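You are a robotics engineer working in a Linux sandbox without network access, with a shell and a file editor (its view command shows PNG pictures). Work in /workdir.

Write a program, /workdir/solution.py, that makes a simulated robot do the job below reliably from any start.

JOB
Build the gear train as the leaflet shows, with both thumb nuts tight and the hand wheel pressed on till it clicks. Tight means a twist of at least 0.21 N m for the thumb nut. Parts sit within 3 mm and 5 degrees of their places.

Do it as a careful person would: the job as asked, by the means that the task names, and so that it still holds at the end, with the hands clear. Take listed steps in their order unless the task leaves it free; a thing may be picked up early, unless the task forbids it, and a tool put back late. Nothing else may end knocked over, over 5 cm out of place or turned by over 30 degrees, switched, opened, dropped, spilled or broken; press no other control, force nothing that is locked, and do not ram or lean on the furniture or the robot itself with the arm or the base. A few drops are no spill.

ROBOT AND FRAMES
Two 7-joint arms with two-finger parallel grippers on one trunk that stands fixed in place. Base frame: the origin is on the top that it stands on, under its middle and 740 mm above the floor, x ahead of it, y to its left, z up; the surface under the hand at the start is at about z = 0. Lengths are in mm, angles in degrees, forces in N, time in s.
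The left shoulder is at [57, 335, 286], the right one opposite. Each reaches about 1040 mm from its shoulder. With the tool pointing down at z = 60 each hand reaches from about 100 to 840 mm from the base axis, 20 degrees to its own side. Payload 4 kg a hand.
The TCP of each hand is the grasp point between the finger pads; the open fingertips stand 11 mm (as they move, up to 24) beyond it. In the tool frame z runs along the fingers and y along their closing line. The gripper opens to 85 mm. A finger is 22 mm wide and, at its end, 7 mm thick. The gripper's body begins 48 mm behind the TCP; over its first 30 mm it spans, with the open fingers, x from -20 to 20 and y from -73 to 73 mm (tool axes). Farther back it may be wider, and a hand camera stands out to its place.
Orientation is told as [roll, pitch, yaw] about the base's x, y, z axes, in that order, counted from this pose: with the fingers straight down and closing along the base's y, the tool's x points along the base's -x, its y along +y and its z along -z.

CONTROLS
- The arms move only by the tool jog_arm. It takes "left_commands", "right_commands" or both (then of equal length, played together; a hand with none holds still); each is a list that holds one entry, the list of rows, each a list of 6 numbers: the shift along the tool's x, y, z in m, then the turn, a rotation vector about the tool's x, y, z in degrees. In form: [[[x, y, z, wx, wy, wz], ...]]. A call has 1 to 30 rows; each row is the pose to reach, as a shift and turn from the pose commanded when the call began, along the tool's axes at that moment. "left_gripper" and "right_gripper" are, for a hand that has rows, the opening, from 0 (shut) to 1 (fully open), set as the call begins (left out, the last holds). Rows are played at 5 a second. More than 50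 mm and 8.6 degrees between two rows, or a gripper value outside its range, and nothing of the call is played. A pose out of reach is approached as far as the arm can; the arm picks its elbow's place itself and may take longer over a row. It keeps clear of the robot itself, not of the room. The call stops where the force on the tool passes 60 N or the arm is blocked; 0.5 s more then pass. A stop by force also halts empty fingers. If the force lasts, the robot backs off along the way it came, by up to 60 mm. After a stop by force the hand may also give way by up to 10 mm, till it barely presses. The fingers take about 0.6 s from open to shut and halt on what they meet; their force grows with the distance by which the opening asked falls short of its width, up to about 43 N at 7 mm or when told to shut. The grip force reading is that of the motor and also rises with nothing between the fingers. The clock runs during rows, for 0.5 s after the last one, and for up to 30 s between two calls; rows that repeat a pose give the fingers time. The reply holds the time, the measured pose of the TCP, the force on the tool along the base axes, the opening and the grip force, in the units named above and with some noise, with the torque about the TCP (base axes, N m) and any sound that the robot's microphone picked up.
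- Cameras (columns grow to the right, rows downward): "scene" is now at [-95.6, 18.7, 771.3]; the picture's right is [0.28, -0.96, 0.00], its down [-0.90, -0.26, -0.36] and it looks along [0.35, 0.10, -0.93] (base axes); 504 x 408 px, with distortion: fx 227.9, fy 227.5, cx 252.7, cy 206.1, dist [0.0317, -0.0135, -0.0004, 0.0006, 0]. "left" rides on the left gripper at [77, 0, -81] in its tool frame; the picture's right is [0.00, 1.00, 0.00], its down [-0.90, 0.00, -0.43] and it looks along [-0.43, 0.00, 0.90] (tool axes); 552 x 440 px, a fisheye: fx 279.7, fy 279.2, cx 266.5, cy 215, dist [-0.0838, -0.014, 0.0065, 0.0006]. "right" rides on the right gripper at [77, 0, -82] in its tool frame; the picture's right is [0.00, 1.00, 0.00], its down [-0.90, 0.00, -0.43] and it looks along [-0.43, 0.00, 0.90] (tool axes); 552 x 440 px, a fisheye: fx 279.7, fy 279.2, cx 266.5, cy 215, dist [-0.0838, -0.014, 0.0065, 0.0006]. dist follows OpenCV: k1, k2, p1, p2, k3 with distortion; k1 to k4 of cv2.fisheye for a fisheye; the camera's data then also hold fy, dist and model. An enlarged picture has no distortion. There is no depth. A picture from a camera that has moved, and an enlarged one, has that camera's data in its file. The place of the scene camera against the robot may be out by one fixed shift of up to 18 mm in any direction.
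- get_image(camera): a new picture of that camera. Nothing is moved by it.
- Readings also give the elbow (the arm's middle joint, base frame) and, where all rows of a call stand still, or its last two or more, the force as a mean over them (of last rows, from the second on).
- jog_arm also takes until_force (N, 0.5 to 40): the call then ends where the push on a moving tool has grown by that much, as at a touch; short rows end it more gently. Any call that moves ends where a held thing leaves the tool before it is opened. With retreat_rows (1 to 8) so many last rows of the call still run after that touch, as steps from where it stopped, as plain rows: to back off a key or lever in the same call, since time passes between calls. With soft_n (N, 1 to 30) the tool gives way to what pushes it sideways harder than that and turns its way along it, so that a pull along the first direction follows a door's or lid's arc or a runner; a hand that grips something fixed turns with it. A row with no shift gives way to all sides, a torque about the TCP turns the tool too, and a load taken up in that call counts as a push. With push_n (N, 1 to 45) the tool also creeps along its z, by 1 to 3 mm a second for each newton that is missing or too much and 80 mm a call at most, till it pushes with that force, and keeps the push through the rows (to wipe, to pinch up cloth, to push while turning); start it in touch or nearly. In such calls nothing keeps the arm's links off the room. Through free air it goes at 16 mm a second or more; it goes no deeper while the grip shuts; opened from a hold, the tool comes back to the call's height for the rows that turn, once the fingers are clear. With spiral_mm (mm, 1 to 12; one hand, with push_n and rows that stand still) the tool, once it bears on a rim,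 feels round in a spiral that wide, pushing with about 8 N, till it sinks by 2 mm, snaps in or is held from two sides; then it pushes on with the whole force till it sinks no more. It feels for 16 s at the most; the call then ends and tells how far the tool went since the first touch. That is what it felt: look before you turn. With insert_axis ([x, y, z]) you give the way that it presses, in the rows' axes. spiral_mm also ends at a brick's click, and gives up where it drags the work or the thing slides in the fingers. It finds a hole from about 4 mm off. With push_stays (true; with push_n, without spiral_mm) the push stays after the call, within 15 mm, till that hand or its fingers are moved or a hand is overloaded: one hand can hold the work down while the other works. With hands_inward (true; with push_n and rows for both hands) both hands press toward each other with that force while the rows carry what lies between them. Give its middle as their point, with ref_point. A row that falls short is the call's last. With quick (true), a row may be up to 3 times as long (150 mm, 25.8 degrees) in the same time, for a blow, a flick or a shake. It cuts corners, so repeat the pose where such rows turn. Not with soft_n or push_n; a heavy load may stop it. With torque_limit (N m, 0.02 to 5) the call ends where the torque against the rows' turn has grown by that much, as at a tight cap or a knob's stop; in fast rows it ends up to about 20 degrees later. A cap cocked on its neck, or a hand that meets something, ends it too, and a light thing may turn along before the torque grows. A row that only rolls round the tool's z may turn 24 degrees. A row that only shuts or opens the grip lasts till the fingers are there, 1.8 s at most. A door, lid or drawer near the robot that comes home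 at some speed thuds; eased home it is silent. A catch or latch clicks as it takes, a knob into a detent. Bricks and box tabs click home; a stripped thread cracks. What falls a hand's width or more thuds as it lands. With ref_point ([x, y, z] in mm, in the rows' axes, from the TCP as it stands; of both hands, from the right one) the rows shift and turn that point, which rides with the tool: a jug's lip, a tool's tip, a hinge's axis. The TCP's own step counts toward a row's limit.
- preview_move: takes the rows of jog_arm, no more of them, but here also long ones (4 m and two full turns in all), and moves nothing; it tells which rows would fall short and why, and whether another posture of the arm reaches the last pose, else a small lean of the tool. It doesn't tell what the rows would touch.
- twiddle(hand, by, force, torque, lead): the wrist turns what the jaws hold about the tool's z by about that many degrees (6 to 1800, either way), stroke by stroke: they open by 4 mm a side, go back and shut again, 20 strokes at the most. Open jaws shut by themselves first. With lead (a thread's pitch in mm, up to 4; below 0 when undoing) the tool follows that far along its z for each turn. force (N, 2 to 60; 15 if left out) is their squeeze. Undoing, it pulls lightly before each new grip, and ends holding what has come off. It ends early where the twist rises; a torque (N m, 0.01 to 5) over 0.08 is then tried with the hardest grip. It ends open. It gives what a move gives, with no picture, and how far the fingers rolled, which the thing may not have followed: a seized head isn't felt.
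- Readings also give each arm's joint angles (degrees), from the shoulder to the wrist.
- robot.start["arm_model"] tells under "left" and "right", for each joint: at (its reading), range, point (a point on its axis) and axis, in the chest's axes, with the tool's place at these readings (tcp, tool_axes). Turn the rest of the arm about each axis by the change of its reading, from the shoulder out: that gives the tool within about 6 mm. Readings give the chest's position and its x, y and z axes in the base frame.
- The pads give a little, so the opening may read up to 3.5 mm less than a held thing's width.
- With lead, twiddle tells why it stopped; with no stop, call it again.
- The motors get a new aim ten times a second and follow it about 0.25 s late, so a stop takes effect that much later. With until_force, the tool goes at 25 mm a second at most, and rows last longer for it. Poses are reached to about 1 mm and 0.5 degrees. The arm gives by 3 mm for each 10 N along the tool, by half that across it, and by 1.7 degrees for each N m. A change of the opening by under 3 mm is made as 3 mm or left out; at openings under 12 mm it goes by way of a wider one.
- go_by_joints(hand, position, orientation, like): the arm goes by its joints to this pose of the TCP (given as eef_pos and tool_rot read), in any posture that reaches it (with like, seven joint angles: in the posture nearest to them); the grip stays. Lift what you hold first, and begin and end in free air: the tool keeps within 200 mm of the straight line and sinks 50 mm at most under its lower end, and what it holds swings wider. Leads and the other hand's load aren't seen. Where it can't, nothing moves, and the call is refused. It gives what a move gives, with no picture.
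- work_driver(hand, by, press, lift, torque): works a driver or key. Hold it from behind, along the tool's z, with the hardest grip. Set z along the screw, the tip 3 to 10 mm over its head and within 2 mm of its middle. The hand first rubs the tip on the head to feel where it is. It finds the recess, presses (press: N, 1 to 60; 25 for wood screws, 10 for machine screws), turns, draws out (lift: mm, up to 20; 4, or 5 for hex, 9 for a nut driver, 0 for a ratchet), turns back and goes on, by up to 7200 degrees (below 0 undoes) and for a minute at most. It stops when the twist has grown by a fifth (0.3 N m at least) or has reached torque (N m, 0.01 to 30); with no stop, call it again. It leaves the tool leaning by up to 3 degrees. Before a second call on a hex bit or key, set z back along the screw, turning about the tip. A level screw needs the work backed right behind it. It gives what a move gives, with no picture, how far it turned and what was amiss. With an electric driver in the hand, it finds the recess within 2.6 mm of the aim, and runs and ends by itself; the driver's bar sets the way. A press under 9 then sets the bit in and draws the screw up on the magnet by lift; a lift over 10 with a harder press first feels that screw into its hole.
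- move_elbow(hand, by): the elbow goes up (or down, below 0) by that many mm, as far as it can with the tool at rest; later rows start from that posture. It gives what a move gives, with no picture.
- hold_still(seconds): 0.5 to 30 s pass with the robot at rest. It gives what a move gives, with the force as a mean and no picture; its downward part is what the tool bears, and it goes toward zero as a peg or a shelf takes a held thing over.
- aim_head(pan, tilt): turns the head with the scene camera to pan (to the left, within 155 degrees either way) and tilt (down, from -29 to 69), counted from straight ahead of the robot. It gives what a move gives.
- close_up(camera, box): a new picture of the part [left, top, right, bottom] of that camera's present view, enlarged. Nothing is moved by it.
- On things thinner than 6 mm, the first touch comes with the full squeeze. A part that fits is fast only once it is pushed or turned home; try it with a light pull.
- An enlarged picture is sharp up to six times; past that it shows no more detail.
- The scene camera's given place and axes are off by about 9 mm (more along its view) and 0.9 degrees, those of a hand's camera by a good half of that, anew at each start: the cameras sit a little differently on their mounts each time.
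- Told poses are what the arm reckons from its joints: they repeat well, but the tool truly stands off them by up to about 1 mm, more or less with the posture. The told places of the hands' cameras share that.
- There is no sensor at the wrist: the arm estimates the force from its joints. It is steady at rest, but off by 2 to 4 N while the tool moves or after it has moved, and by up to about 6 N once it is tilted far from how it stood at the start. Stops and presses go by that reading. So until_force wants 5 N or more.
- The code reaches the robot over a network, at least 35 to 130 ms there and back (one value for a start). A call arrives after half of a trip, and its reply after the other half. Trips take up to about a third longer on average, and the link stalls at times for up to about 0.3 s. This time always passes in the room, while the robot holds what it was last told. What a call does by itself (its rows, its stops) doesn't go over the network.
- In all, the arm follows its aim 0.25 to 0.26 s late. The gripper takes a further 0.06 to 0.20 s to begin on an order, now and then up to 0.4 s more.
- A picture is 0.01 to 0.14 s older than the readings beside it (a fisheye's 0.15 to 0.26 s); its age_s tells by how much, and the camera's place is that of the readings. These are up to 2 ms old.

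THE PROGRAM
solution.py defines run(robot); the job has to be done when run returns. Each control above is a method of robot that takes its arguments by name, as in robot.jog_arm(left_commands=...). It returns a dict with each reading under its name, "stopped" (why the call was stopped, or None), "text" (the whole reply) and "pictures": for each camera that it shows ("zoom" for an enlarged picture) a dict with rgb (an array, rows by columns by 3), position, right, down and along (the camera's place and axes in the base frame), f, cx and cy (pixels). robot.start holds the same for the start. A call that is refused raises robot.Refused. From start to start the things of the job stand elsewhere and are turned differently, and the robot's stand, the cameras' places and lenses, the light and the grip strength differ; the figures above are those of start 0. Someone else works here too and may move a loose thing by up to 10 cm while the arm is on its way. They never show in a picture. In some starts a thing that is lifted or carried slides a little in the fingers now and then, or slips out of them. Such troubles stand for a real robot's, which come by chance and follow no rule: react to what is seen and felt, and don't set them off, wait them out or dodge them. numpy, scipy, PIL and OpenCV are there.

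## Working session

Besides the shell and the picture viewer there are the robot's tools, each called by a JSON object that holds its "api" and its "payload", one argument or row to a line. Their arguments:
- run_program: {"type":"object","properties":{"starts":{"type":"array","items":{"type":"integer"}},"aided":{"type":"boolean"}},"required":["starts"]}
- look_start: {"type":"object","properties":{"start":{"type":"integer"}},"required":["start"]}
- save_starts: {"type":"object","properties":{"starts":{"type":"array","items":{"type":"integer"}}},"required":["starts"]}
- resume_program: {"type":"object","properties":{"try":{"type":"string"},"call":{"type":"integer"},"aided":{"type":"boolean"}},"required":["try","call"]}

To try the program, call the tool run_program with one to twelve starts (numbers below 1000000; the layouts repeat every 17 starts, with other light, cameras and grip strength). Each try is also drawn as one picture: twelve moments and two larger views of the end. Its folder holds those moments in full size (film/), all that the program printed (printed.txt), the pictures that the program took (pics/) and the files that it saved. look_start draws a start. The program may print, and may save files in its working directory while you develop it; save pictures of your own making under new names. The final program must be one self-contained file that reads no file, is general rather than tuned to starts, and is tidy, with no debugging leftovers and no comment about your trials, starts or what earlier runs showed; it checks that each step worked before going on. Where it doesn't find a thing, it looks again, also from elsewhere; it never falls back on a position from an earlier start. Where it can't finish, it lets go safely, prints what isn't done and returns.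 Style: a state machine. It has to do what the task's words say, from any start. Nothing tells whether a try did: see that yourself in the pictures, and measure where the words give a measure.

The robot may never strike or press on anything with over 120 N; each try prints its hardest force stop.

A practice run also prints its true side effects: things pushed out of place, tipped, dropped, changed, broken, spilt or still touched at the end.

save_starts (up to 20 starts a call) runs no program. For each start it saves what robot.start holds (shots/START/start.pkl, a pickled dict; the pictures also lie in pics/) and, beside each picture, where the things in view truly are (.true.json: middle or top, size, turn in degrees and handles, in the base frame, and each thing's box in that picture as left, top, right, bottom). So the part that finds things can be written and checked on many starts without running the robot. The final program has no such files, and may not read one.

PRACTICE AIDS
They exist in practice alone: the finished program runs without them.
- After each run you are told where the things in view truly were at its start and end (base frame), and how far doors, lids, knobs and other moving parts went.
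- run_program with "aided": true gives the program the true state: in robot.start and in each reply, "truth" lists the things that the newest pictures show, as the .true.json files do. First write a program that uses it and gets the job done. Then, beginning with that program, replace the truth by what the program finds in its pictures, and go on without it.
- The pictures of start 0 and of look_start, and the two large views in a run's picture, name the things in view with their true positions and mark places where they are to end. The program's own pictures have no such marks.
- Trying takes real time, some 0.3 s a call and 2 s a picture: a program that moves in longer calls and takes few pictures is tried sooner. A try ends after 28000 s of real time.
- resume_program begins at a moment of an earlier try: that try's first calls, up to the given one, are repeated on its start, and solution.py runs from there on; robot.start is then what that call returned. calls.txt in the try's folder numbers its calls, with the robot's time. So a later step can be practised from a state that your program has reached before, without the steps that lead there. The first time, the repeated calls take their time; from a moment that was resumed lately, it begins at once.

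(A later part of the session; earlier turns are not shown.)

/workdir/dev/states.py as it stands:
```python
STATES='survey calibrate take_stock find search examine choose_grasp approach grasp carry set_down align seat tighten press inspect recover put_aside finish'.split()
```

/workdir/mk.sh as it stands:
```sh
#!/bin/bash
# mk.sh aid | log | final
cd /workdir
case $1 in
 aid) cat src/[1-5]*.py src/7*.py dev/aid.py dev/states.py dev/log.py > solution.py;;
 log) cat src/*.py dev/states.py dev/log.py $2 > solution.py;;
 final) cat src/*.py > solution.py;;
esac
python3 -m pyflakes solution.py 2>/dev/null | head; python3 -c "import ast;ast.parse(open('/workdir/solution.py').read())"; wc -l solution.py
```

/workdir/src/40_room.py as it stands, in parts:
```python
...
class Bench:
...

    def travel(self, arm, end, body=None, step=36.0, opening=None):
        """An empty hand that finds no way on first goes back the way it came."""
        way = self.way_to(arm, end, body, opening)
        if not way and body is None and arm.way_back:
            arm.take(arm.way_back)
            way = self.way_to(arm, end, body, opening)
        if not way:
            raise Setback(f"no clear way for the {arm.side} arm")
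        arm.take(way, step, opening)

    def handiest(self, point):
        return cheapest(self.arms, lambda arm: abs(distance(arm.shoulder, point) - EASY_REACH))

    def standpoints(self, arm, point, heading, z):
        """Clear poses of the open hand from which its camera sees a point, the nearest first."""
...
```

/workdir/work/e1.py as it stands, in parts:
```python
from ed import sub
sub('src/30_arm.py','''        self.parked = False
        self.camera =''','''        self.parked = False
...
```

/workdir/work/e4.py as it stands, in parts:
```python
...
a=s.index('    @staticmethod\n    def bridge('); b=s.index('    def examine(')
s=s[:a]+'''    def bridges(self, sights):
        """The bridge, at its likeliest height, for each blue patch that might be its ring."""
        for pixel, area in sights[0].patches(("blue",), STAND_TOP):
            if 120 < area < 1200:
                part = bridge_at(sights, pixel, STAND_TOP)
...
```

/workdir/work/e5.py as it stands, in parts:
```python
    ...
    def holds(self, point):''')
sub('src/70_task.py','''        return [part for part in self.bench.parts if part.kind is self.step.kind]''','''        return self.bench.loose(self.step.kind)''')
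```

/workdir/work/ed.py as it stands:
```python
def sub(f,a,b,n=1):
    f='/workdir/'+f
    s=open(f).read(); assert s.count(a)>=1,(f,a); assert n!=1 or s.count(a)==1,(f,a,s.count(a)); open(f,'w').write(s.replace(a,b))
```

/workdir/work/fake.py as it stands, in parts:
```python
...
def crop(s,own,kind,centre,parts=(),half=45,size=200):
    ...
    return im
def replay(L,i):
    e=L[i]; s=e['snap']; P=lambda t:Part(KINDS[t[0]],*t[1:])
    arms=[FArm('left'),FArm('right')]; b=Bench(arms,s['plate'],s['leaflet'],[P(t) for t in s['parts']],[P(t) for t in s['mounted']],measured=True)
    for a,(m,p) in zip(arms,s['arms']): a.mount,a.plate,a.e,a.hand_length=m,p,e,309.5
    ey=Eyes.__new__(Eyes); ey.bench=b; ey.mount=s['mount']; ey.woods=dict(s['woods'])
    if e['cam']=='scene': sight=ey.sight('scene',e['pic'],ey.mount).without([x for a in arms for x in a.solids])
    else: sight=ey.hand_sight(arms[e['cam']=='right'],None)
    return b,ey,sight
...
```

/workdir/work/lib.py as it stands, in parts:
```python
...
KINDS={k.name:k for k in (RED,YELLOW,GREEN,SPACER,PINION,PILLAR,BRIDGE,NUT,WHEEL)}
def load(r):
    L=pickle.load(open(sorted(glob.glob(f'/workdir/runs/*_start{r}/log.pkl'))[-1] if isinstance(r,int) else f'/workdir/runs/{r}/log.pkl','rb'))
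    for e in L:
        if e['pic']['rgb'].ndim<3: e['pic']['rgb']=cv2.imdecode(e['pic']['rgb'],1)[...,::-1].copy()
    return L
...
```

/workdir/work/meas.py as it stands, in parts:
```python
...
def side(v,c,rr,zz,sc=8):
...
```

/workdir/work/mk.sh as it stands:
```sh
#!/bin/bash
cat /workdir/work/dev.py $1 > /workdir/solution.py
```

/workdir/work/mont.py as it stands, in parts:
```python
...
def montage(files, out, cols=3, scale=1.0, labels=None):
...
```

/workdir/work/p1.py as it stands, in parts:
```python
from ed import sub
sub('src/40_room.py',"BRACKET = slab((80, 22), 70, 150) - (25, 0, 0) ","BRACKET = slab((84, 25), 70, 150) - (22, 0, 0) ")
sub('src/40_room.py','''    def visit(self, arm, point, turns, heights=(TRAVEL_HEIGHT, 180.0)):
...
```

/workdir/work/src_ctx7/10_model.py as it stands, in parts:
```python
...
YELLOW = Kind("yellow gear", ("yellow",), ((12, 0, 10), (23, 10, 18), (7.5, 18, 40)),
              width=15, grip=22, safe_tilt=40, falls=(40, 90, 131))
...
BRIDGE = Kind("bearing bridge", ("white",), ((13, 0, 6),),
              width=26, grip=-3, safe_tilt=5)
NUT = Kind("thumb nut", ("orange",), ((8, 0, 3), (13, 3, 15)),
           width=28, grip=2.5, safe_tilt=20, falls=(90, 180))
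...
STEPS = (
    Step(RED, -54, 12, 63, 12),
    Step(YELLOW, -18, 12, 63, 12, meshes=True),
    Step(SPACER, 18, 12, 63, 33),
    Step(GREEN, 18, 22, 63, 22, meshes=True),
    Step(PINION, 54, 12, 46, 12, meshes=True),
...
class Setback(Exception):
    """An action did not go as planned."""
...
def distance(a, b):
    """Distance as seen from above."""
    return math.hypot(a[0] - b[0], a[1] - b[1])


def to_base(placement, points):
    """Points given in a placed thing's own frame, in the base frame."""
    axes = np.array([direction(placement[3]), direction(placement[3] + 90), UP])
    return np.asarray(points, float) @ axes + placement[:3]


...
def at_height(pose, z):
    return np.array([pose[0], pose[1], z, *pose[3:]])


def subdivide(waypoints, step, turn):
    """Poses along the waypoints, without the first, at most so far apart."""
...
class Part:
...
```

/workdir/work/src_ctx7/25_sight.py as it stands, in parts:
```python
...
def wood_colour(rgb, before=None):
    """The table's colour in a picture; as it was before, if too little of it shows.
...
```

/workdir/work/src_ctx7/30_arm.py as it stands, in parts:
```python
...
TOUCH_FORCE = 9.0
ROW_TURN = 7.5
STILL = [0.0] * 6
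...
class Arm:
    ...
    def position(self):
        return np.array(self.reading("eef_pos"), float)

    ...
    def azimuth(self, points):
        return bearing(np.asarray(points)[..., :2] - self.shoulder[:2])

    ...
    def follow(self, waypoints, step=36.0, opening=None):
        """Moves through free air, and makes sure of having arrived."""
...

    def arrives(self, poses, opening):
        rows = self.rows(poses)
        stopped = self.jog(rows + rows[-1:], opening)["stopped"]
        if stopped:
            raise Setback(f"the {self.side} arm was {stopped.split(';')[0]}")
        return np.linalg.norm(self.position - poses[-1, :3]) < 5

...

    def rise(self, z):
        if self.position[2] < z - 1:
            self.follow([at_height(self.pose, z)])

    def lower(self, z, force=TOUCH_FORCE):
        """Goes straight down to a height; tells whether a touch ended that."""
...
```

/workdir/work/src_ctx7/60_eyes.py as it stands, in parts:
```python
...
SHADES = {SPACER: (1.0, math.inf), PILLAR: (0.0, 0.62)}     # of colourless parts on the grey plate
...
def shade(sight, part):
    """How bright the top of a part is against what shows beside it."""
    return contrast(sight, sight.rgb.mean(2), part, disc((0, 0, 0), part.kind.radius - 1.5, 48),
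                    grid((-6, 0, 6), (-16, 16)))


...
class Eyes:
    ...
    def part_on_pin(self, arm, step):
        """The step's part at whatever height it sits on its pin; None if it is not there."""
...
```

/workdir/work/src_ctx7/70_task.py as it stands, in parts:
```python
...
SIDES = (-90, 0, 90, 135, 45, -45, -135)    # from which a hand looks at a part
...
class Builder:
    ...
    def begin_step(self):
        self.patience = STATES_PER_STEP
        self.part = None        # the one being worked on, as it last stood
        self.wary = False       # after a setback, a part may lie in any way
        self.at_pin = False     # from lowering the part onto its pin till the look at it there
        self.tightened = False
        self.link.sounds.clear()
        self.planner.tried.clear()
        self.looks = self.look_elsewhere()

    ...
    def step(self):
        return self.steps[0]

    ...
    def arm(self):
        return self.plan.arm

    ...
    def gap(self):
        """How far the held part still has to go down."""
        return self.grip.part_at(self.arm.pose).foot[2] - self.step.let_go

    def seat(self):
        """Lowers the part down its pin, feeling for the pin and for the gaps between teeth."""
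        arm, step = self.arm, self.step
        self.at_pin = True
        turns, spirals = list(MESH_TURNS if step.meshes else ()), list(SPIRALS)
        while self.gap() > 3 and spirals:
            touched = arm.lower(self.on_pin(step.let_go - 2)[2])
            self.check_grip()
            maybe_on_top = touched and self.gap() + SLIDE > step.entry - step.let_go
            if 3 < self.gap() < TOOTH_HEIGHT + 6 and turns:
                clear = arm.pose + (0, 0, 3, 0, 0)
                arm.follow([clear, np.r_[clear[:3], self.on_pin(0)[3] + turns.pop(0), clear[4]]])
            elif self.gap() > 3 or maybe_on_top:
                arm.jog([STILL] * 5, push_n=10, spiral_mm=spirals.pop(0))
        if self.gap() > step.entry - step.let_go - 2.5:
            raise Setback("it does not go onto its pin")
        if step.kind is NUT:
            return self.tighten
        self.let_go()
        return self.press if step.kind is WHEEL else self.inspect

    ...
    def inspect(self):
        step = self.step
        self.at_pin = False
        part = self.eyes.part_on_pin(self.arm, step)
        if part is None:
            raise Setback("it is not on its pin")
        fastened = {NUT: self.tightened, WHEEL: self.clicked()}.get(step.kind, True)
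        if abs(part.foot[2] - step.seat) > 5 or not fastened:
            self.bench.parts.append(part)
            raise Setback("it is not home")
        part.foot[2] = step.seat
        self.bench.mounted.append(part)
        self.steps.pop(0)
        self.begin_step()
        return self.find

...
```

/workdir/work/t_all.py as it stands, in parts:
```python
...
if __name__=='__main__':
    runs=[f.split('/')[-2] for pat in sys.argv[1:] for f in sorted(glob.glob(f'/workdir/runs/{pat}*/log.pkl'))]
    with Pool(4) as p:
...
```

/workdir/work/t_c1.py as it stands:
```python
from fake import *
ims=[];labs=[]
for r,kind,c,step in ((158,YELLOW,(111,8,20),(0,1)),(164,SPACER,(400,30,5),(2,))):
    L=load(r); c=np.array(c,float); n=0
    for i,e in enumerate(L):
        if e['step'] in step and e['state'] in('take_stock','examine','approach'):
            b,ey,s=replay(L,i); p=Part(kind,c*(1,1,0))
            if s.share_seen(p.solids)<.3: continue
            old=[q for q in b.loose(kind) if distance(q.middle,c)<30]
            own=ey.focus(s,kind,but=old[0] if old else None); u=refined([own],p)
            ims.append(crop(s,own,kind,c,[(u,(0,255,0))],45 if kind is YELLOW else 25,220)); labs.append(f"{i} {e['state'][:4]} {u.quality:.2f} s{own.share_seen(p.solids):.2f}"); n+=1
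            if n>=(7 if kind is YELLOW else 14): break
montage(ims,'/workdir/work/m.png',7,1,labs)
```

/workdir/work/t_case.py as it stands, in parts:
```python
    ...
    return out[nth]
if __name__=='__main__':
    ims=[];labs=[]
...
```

```bash
cd /workdir/work; cat > p2.py <<'E'
from ed import sub
sub('src/30_arm.py','''    def rise(self, z):
        if self.position[2] < z - 1:
            self.follow([at_height(self.pose, z)])
''','''    def rise(self, z):
        """Goes straight up to a height, or as far toward it as the arm can."""
        if self.position[2] < z - 1:
            self.arrives(subdivide([self.pose, at_height(self.pose, z)], ROW_STEP, ROW_TURN))
''')
sub('src/30_arm.py','ROW_TURN = 7.5','ROW_STEP, ROW_TURN = 36.0, 7.5')
sub('src/30_arm.py','step=36.0','step=ROW_STEP',2)
sub('src/40_room.py','step=36.0','step=ROW_STEP')
sub('src/30_arm.py','def arrives(self, poses, opening):','def arrives(self, poses, opening=None):')
sub('work/fake.py',"ey.woods=dict(s['woods'])","ey.woods=woods_before(L,i)")
sub('work/fake.py',"def replay(L,i):",'''def woods_before(L,i):
    if 'w' not in L[0]:
        w={}
        for e in L:
            c=e['cam']
            if c not in w: w[c]=wood_colour(e['pic']['rgb'])
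            e['w']=dict(w); w[c]=wood_colour(e['pic']['rgb'],w[c])
    return dict(L[i]['w'])
def replay(L,i):''')
E
python3 p2.py; cat > t_insp.py <<'E'
from fake import *
from multiprocessing import Pool
def one(r):
    L=load(r); out=[]
    if 'snap' not in L[0]: return []
    for i,e in enumerate(L):
        if e['state']!='inspect': continue
        b,ey,s=replay(L,i); st=STEPS[e['step']]; arm=b.arms[e['cam']=='right']
        p=ey.part_on_pin(arm,st); pin=to_base(arm.plate,(st.station,0,0))
        T=[t for t in e['truth'] or [] if t['name']==st.kind.name and distance(t['centre'],pin)<5]
        tz=T[0]['centre'][2]-st.kind.height/2 if T else None
        sh=shade(s,Part(st.kind,to_base(arm.plate,(st.station,0,st.seat)),arm.plate[3])) if st.kind in SHADES else None
        out.append((r,i,st.kind.name,None if p is None else p.foot[2]-st.seat,None if tz is None else tz-st.seat,p and p.quality,sh))
    return out
if __name__=='__main__':
    runs=[f.split('/')[-2] for pat in sys.argv[1:] for f in sorted(glob.glob(f'/workdir/runs/{pat}*/log.pkl'))]
    with Pool(4) as p: R=sum(p.map(one,runs),[])
    for k in KINDS:
        g=[x for x in R if x[2]==k and x[3] is not None and x[4] is not None]
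        e=np.array([x[3]-x[4] for x in g]); q=np.array([x[5] if x[6] is None else x[6] for x in g])
        print(k,len(g),'err',np.percentile(e,[0,10,50,90,100]),'q',np.percentile(q,[0,10,50,100]))
    for x in R:
        if (x[3] is None)!=(x[4] is None) or x[3] is not None and abs(x[3]-x[4])>3: print(x)
E
time python3 t_insp.py 021 022 024 025 026; python3 t_c1.py
```

```text
red gear 24 err [-1.34 -0.77  0.41  1.54  2.37] q [0.84 0.85 0.86 0.87]
yellow gear 24 err [0.29 1.26 2.23 3.75 4.08] q [0.84 0.85 0.86 0.92]
green gear 23 err [-1.07 -0.55  0.8   1.79  2.7 ] q [0.91 0.91 0.91 0.92]
short spacer 22 err [0. 0. 0. 0. 0.] q [1.23 1.26 1.32 1.53]
blue pinion 21 err [-1.41 -0.92  0.46  1.39  1.75] q [0.87 0.88 0.9  0.94]
long pillar 38 err [0.5 0.5 0.5 0.5 0.5] q [0.24 0.28 0.34 0.44]
bearing bridge 13 err [-1.18 -0.2   0.91  2.17  5.87] q [0.97 0.98 0.99 0.99]
thumb nut 25 err [-8.82  0.46  1.73  3.44  5.07] q [0.86 0.91 0.94 0.98]
hand wheel 13 err [-0.1   0.27  1.21  1.7   2.04] q [0.94 0.95 0.96 0.98]
('022_start124', 41, 'yellow gear', np.float64(3.8447899659531615), 0.0, np.float64(0.8430450631306461), None)
('022_start131', 48, 'yellow gear', np.float64(3.0526778918766766), 0.0, np.float64(0.8635288552507095), None)
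('022_start133', 39, 'yellow gear', np.float64(3.9487465476566754), 0.0, np.float64(0.8508097792448938), None)
('022_start135', 42, 'yellow gear', np.float64(3.5194524879015887), 0.0, np.float64(0.8484679517816367), None)
('024_start137', 125, 'bearing bridge', np.float64(8.874346804526965), 3.0, np.float64(0.9668657291465999), None)
('024_start137', 157, 'thumb nut', np.float64(-1.4185291478555087), None, np.float64(0.8117235736070818), None)
('024_start137', 166, 'thumb nut', np.float64(-1.5435078212705093), None, np.float64(0.8685374286403473), None)
('024_start137', 175, 'thumb nut', np.float64(-3.040876575146001), None, np.float64(0.9538669064748202), None)
('024_start137', 184, 'thumb nut', np.float64(-0.32101520050611043), 8.5, np.float64(0.9529555788737321), None)
('024_start137', 193, 'thumb nut', np.float64(-0.22009644928030525), 8.5, np.float64(0.9563996841828231), None)
('024_start146', 140, 'long pillar', np.float64(0.0), None, 1.0, np.float32(0.316717))
('026_start157', 51, 'thumb nut', np.float64(2.8689579338608837), -0.5, np.float64(0.9216565349544072), None)
('026_start158', 71, 'thumb nut', np.float64(3.855919178541342), -0.5, np.float64(0.9324313694643278), None)
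('026_start159', 26, 'yellow gear', np.float64(4.082168249142043), 0.0, np.float64(0.8464598040248656), None)
('026_start160', 50, 'thumb nut', np.float64(4.56706031450625), -0.5, np.float64(0.8997130453976896), None)
('026_start163', 62, 'thumb nut', np.float64(2.981703908807276), -0.5, np.float64(0.9492589231699939), None)
('026_start164', 26, 'yellow gear', np.float64(3.505776216071297), 0.0, np.float64(0.858273268567847), None)
real	0m51.358s
user	1m29.545s
sys	0m2.805s
```

View /workdir/work/m.png

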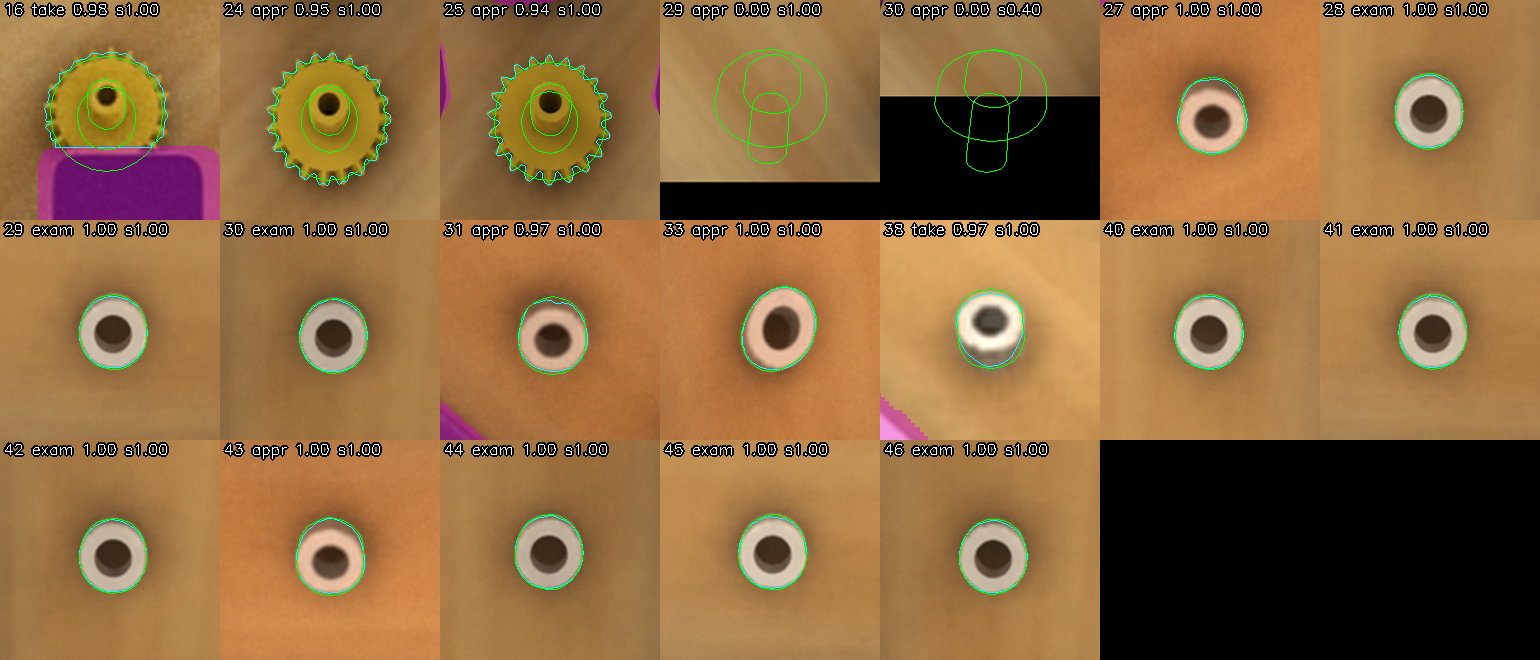

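```bash
cd /workdir/work; cat > t_c2.py <<'E'
from fake import *
ims=[];labs=[]
for r,i in (('022_start124',41),('022_start133',39),('026_start159',26),('026_start164',26),('026_start158',71),('026_start160',50),('026_start157',51),('024_start137',125),('024_start137',184),('024_start137',157)):
    L=load(r); e=L[i]; b,ey,s=replay(L,i); st=STEPS[e['step']]; arm=b.arms[e['cam']=='right']
    p=ey.part_on_pin(arm,st); q=Part(st.kind,to_base(arm.plate,(st.station,0,st.seat)),arm.plate[3])
    ims.append(crop(s,s,st.kind,q.middle,[(q,(0,255,0)),(p,(255,0,255))],{YELLOW:36,NUT:26,BRIDGE:110}[st.kind],320)); labs.append(f"{r[-3:]} {i} {p.foot[2]-st.seat:.1f}")
    print(r,i,(s.position-q.middle).round(),[t for t in e['truth'] if t['name']==st.kind.name][:2] if r[-3:]=='137' else '')
montage(ims,'/workdir/work/m.png',5,1,labs)
E
python3 t_c2.py | cut -c1-500
```

```text
022_start124 41 [ 51. -55. 181.] 
022_start133 39 [ 59.  58. 190.] 
026_start159 26 [ 50. -60. 187.] 
026_start164 26 [ 60.  54. 182.] 
026_start158 71 [-70. -16. 140.] 
026_start160 50 [ 37. -70. 148.] 
026_start157 51 [-82. -11. 149.] 
024_start137 125 [ 54.  50. 162.] [{'name': 'bearing bridge', 'centre': [301.0, 124.0, 59.0], 'size': [224.0, 26.0, 6.0], 'yaw': -135.0, 'tilt': 2, 'foot_top_z': [53.0, 66.0]}]
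024_start137 184 [ 52.  50. 133.] [{'name': 'thumb nut', 'centre': [467.0, 196.0, 8.0], 'size': [28.0, 27.0, 15.0], 'yaw': -10.0, 'tilt': 180, 'foot_top_z': [0.0, 15.0]}, {'name': 'thumb nut', 'centre': [372.0, 196.0, 75.0], 'size': [28.0, 27.0, 15.0], 'yaw': 5.0, 'tilt': 150, 'foot_top_z': [59.0, 91.0]}]
024_start137 157 [ 53.  50. 134.] [{'name': 'thumb nut', 'centre': [358.0, 175.0, 72.0], 'size': [28.0, 27.0, 15.0], 'yaw': 161.0, 'tilt': 90, 'foot_top_z': [55.0, 89.0]}, {'name': 'thumb nut', 'centre': [373.0, 196.0, 75.0], 'size': [28.0, 27.0, 15.0], 'yaw': 3.0, 'tilt': 144, 'foot_top_z': [58.0, 92.0]}]
```

View /workdir/work/m.png

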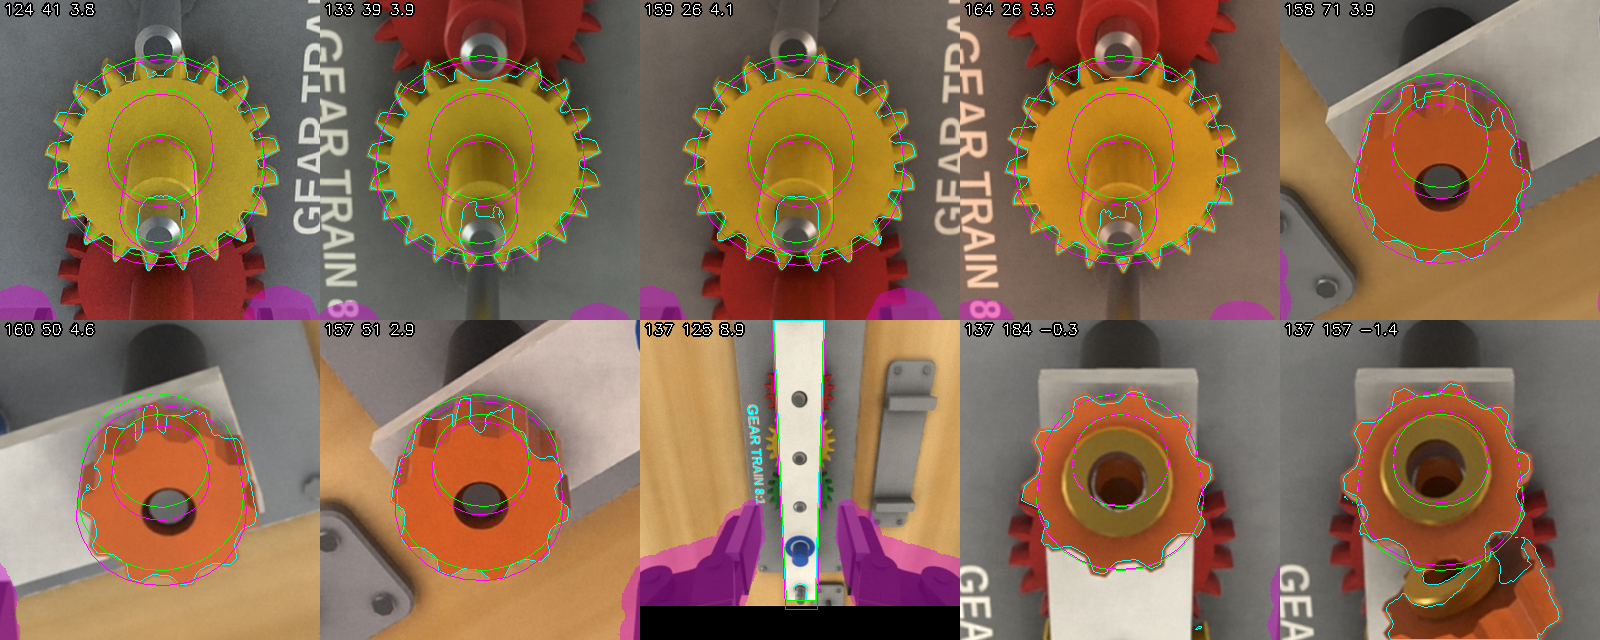

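```bash
cd /workdir/work; grep -h -A6 "^TIGHTEN" ../runs/026_start16[0134]/detail.txt | sed "s/  */ /g; s/F\[[^]]*\]//; s/rel \[[^]]*\]//" | cut -c1-230 | head -24
```

```text
TIGHTEN thumb nut cpu 13
 269 552.0 r [ 370.4 192.9 89.9 -124.3 -0. ] w41.6/0  {'by': 1800, 'force': 15, 'torque': 0.3, 'lead': 1.25} ['fingers rolled: 890.0', 'strokes: 6'] | [370.0, 193.0, 71.0]  tilt 0 z [63.0, 78.0]
 270 611.4 r [ 370. 192.3 89. -124.8 -0. ] w41.6/0  {'by': 1800, 'force': 15, 'torque': 0.3, 'lead': 1.25} ['fingers rolled: 720.0', 'strokes: 5'] | [370.0, 193.0, 68.0]  tilt 0 z [61.0, 76.0]
 271 665.5 r [370.1 193.1 87.9 -68. 0.1] w41.6/0  {'by': 1800, 'force': 15, 'torque': 0.3, 'lead': 1.25} the twist at the wrist rose to the torque asked for ['fingers rolled: 502.0', 'strokes: 5', 'stopped: the twist at the wrist 
 272 677.2 r [370. 193.6 88. -76.8 0. ] w40.8/0  {'by': 90, 'force': 15, 'torque': 0.42, 'lead': 1.25} the twist at the wrist rose to the torque asked for ['fingers rolled: 1.0', 'strokes: 2', 'stopped: the twist at the wrist rose
 273 678.6 r [370. 193.6 88. -76.8 0. ] w40.8/0  {'right_gripper': 0.49411764705882355} | [370.0, 193.0, 66.0]  tilt 0 z [59.0, 74.0]
 274 679.8 r [370.4 193.5 128.1 -76.8 0. ] w40.8/0  | [370.0, 193.0, 66.0]  tilt 0 z [59.0, 74.0]
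--
TIGHTEN thumb nut cpu 13
 294 774.4 r [ 232. 54.1 89.7 -134.2 -0. ] w41.3/0  {'by': 1800, 'force': 15, 'torque': 0.3, 'lead': 1.25} ['fingers rolled: 900.0', 'strokes: 6'] | [231.0, 54.0, 71.0]  tilt 0 z [63.0, 78.0]
 295 846.2 r [ 231.7 54.4 88.2 -134.3 -0.5] w40.8/0  {'by': 1800, 'force': 15, 'torque': 0.3, 'lead': 1.25} ['fingers rolled: 900.0', 'strokes: 6'] | [231.0, 54.0, 67.0]  tilt 0 z [60.0, 75.0]
 296 885.2 r [231.8 53.9 87.2 -54.8 -0.3] w40.3/0  {'by': 1800, 'force': 15, 'torque': 0.3, 'lead': 1.25} the twist at the wrist rose to the torque asked for ['fingers rolled: 322.0', 'strokes: 4', 'stopped: the twist at the wrist
 297 900.3 r [231.3 54.9 87.6 -63.5 -0.6] w41.6/0  {'by': 90, 'force': 15, 'torque': 0.42, 'lead': 1.25} the twist at the wrist rose to the torque asked for ['fingers rolled: 40.0', 'strokes: 2', 'stopped: the twist at the wrist r
 298 901.7 r [231.3 54.9 87.6 -63.5 -0.6] w41.6/0  {'right_gripper': 0.49411764705882355} | [231.0, 54.0, 66.0]  tilt 0 z [59.0, 74.0]
 299 902.9 r [230.7 54.3 128.5 -63.4 -0.7] w41.6/0  | [231.0, 54.0, 66.0]  tilt 0 z [59.0, 74.0]
--
TIGHTEN thumb nut cpu 14
 288 583.5 r [ 369.8 193.8 89.3 -124.9 -0.2] w41.6/0  {'by': 1800, 'force': 15, 'torque': 0.3, 'lead': 1.25} ['fingers rolled: 890.0', 'strokes: 6'] | [370.0, 193.0, 71.0]  tilt 0 z [63.0, 78.0]
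 289 656.4 r [ 369.9 193.3 85.9 -125.1 -0.1] w41.6/0  {'by': 1800, 'force': 15, 'torque': 0.3, 'lead': 1.25} ['fingers rolled: 900.0', 'strokes: 6'] | [370.0, 193.0, 68.0]  tilt 0 z [60.0, 75.0]
 290 696.2 r [369.4 193.8 85.9 -69.9 0.6] w41.6/0  {'by': 1800, 'force': 15, 'torque': 0.3, 'lead': 1.25} the twist at the wrist rose to the torque asked for ['fingers rolled: 322.0', 'strokes: 4', 'stopped: the twist at the wrist
 291 708.1 r [369.7 194. 86.1 -81.5 0.5] w40.9/0  {'by': 90, 'force': 15, 'torque': 0.42, 'lead': 1.25} the twist at the wrist rose to the torque asked for ['fingers rolled: 1.0', 'strokes: 2', 'stopped: the twist at the wrist ros
 292 709.6 r [369.7 194. 86. -81.5 0.5] w40.9/0  {'right_gripper': 0.49411764705882355} | [370.0, 193.0, 66.0]  tilt 0 z [59.0, 74.0]
 293 710.8 r [369.7 193.6 127.8 -81.6 0.5] w40.9/0  | [370.0, 193.0, 66.0]  tilt 0 z [59.0, 74.0]
--
```

```bash
cd /workdir/work; cat > p3.py <<'E'
from ed import sub
sub('src/70_task.py','''        self.tightened = False
        self.link''','''        self.sank = False       # whether the hand felt it go all the way down
        self.tightened = False
        self.link''')
sub('src/70_task.py','''        self.at_pin = True
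''','''        self.at_pin, self.sank = True, False
''')
sub('src/70_task.py','''            raise Setback("it does not go onto its pin")
''','''            raise Setback("it does not go onto its pin")
        self.sank = self.gap() < 3
''')
sub('src/70_task.py','''        if abs(part.foot[2] - step.seat) > 5 or not fastened:''','''        if abs(part.foot[2] - step.seat) > (7 if self.sank else 5) or not fastened:''')
E
python3 p3.py; cat > t_sp.py <<'E'
from fake import *
L=load(158); b,ey,s=replay(L,23)
for pt in ((111,8,20),(80,0,20),(70,60,10),(130,300,10),(20,-120,10),(-60,150,10)):
    pt=np.array(pt,float)
    print(pt,[(a.side[0],[ (t,[round(distance(p,pt)) for p in itertools.islice(b.standpoints(a,pt,a.azimuth(pt)+t,128.),1)]) for t in SIDES]) for a in b.handiest(pt)])
E
python3 t_sp.py; time python3 t_all.py 026 025 022; python3 t_exam.py 026_start164 026_start162 026_start156 2>&1 | tail -20
```

```text
[111.   8.  20.] [('r', [(-90, [56]), (0, [53]), (90, [80]), (135, [76]), (45, [71]), (-45, [27]), (-135, [37])]), ('l', [(-90, [80]), (0, [52]), (90, [56]), (135, [38]), (45, [26]), (-45, [71]), (-135, [76])])]
[80.  0. 20.] [('l', [(-90, [125]), (0, [94]), (90, [55]), (135, [72]), (45, [68]), (-45, [116]), (-135, [125])]), ('r', [(-90, [55]), (0, [94]), (90, [125]), (135, [125]), (45, [116]), (-45, [68]), (-135, [72])])]
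[70. 60. 10.] [('r', [(-90, [55]), (0, [95]), (90, [74]), (135, [125]), (45, [74]), (-45, [69]), (-135, [74])]), ('l', [(-90, [125]), (0, [50]), (90, [55]), (135, [71]), (45, [69]), (-45, [116]), (-135, [75])])]
[130. 300.  10.] [('r', [(-90, [66]), (0, [93]), (90, [125]), (135, [118]), (45, [115]), (-45, [66]), (-135, [74])]), ('l', [(-90, [195]), (0, [211]), (90, [203]), (135, [197]), (45, [204]), (-45, [203]), (-135, [194])])]
[  20. -120.   10.] [('l', [(-90, [80]), (0, [35]), (90, [73]), (135, [29]), (45, [55]), (-45, [11]), (-135, [59])]), ('r', [(-90, [131]), (0, [131]), (90, [144]), (135, []), (45, [148]), (-45, [157]), (-135, [])])]
[-60. 150.  10.] [('r', [(-90, [35]), (0, [40]), (90, [35]), (135, [35]), (45, [35]), (-45, [35]), (-135, [35])]), ('l', [(-90, [57]), (0, [69]), (90, [68]), (135, [61]), (45, [64]), (-45, [56]), (-135, [56])])]
026_start155 15 MISS long pillar [89.0, -19.0, 21.0] 0
026_start156 15 MISS yellow gear [243.0, 577.0, 20.0] 0
026_start156 15 MISS long pillar [357.0, 140.0, 21.0] 0
026_start163 15 MISS thumb nut [87.0, -27.0, 8.0] 0
025_start151 26 FALSE thumb nut [237. -30.  -0.] -0 q1.00
025_start151 37 FALSE thumb nut [238. -30.  15.] 180 q1.00
025_start151 37 FALSE thumb nut [214.  42.  10.] -0 q0.95
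025_start151 53 FALSE thumb nut [179. 253.  -0.] 0 q1.00
025_start151 53 FALSE thumb nut [238. -30.  15.] 180 q1.00
025_start151 81 FALSE thumb nut [ 247. -261.   -0.] -0 q0.98
025_start151 132 MISS hand wheel [293.0, 86.0, 25.0] 53
025_start154 183 MISS hand wheel [244.0, 63.0, 27.0] 90
022_start133 130 MISS long pillar [343.0, 462.0, 8.0] 90
022_start133 130 FALSE long pillar [333. 452.   0.] -0 q0.99
026_start164 28 3 short spacer tilt 0/0 q 0.99 err [-0.2 -0.6  0. ] 0.6s 
026_start162 35 3 short spacer tilt 90/90 q 1.00 err [0.5 0.5 0.5] 0.6s 
real	1m26.634s
user	2m44.038s
sys	0m3.555s
```

```bash
cd /workdir; ./mk.sh log
```

```text
2042 solution.py
```

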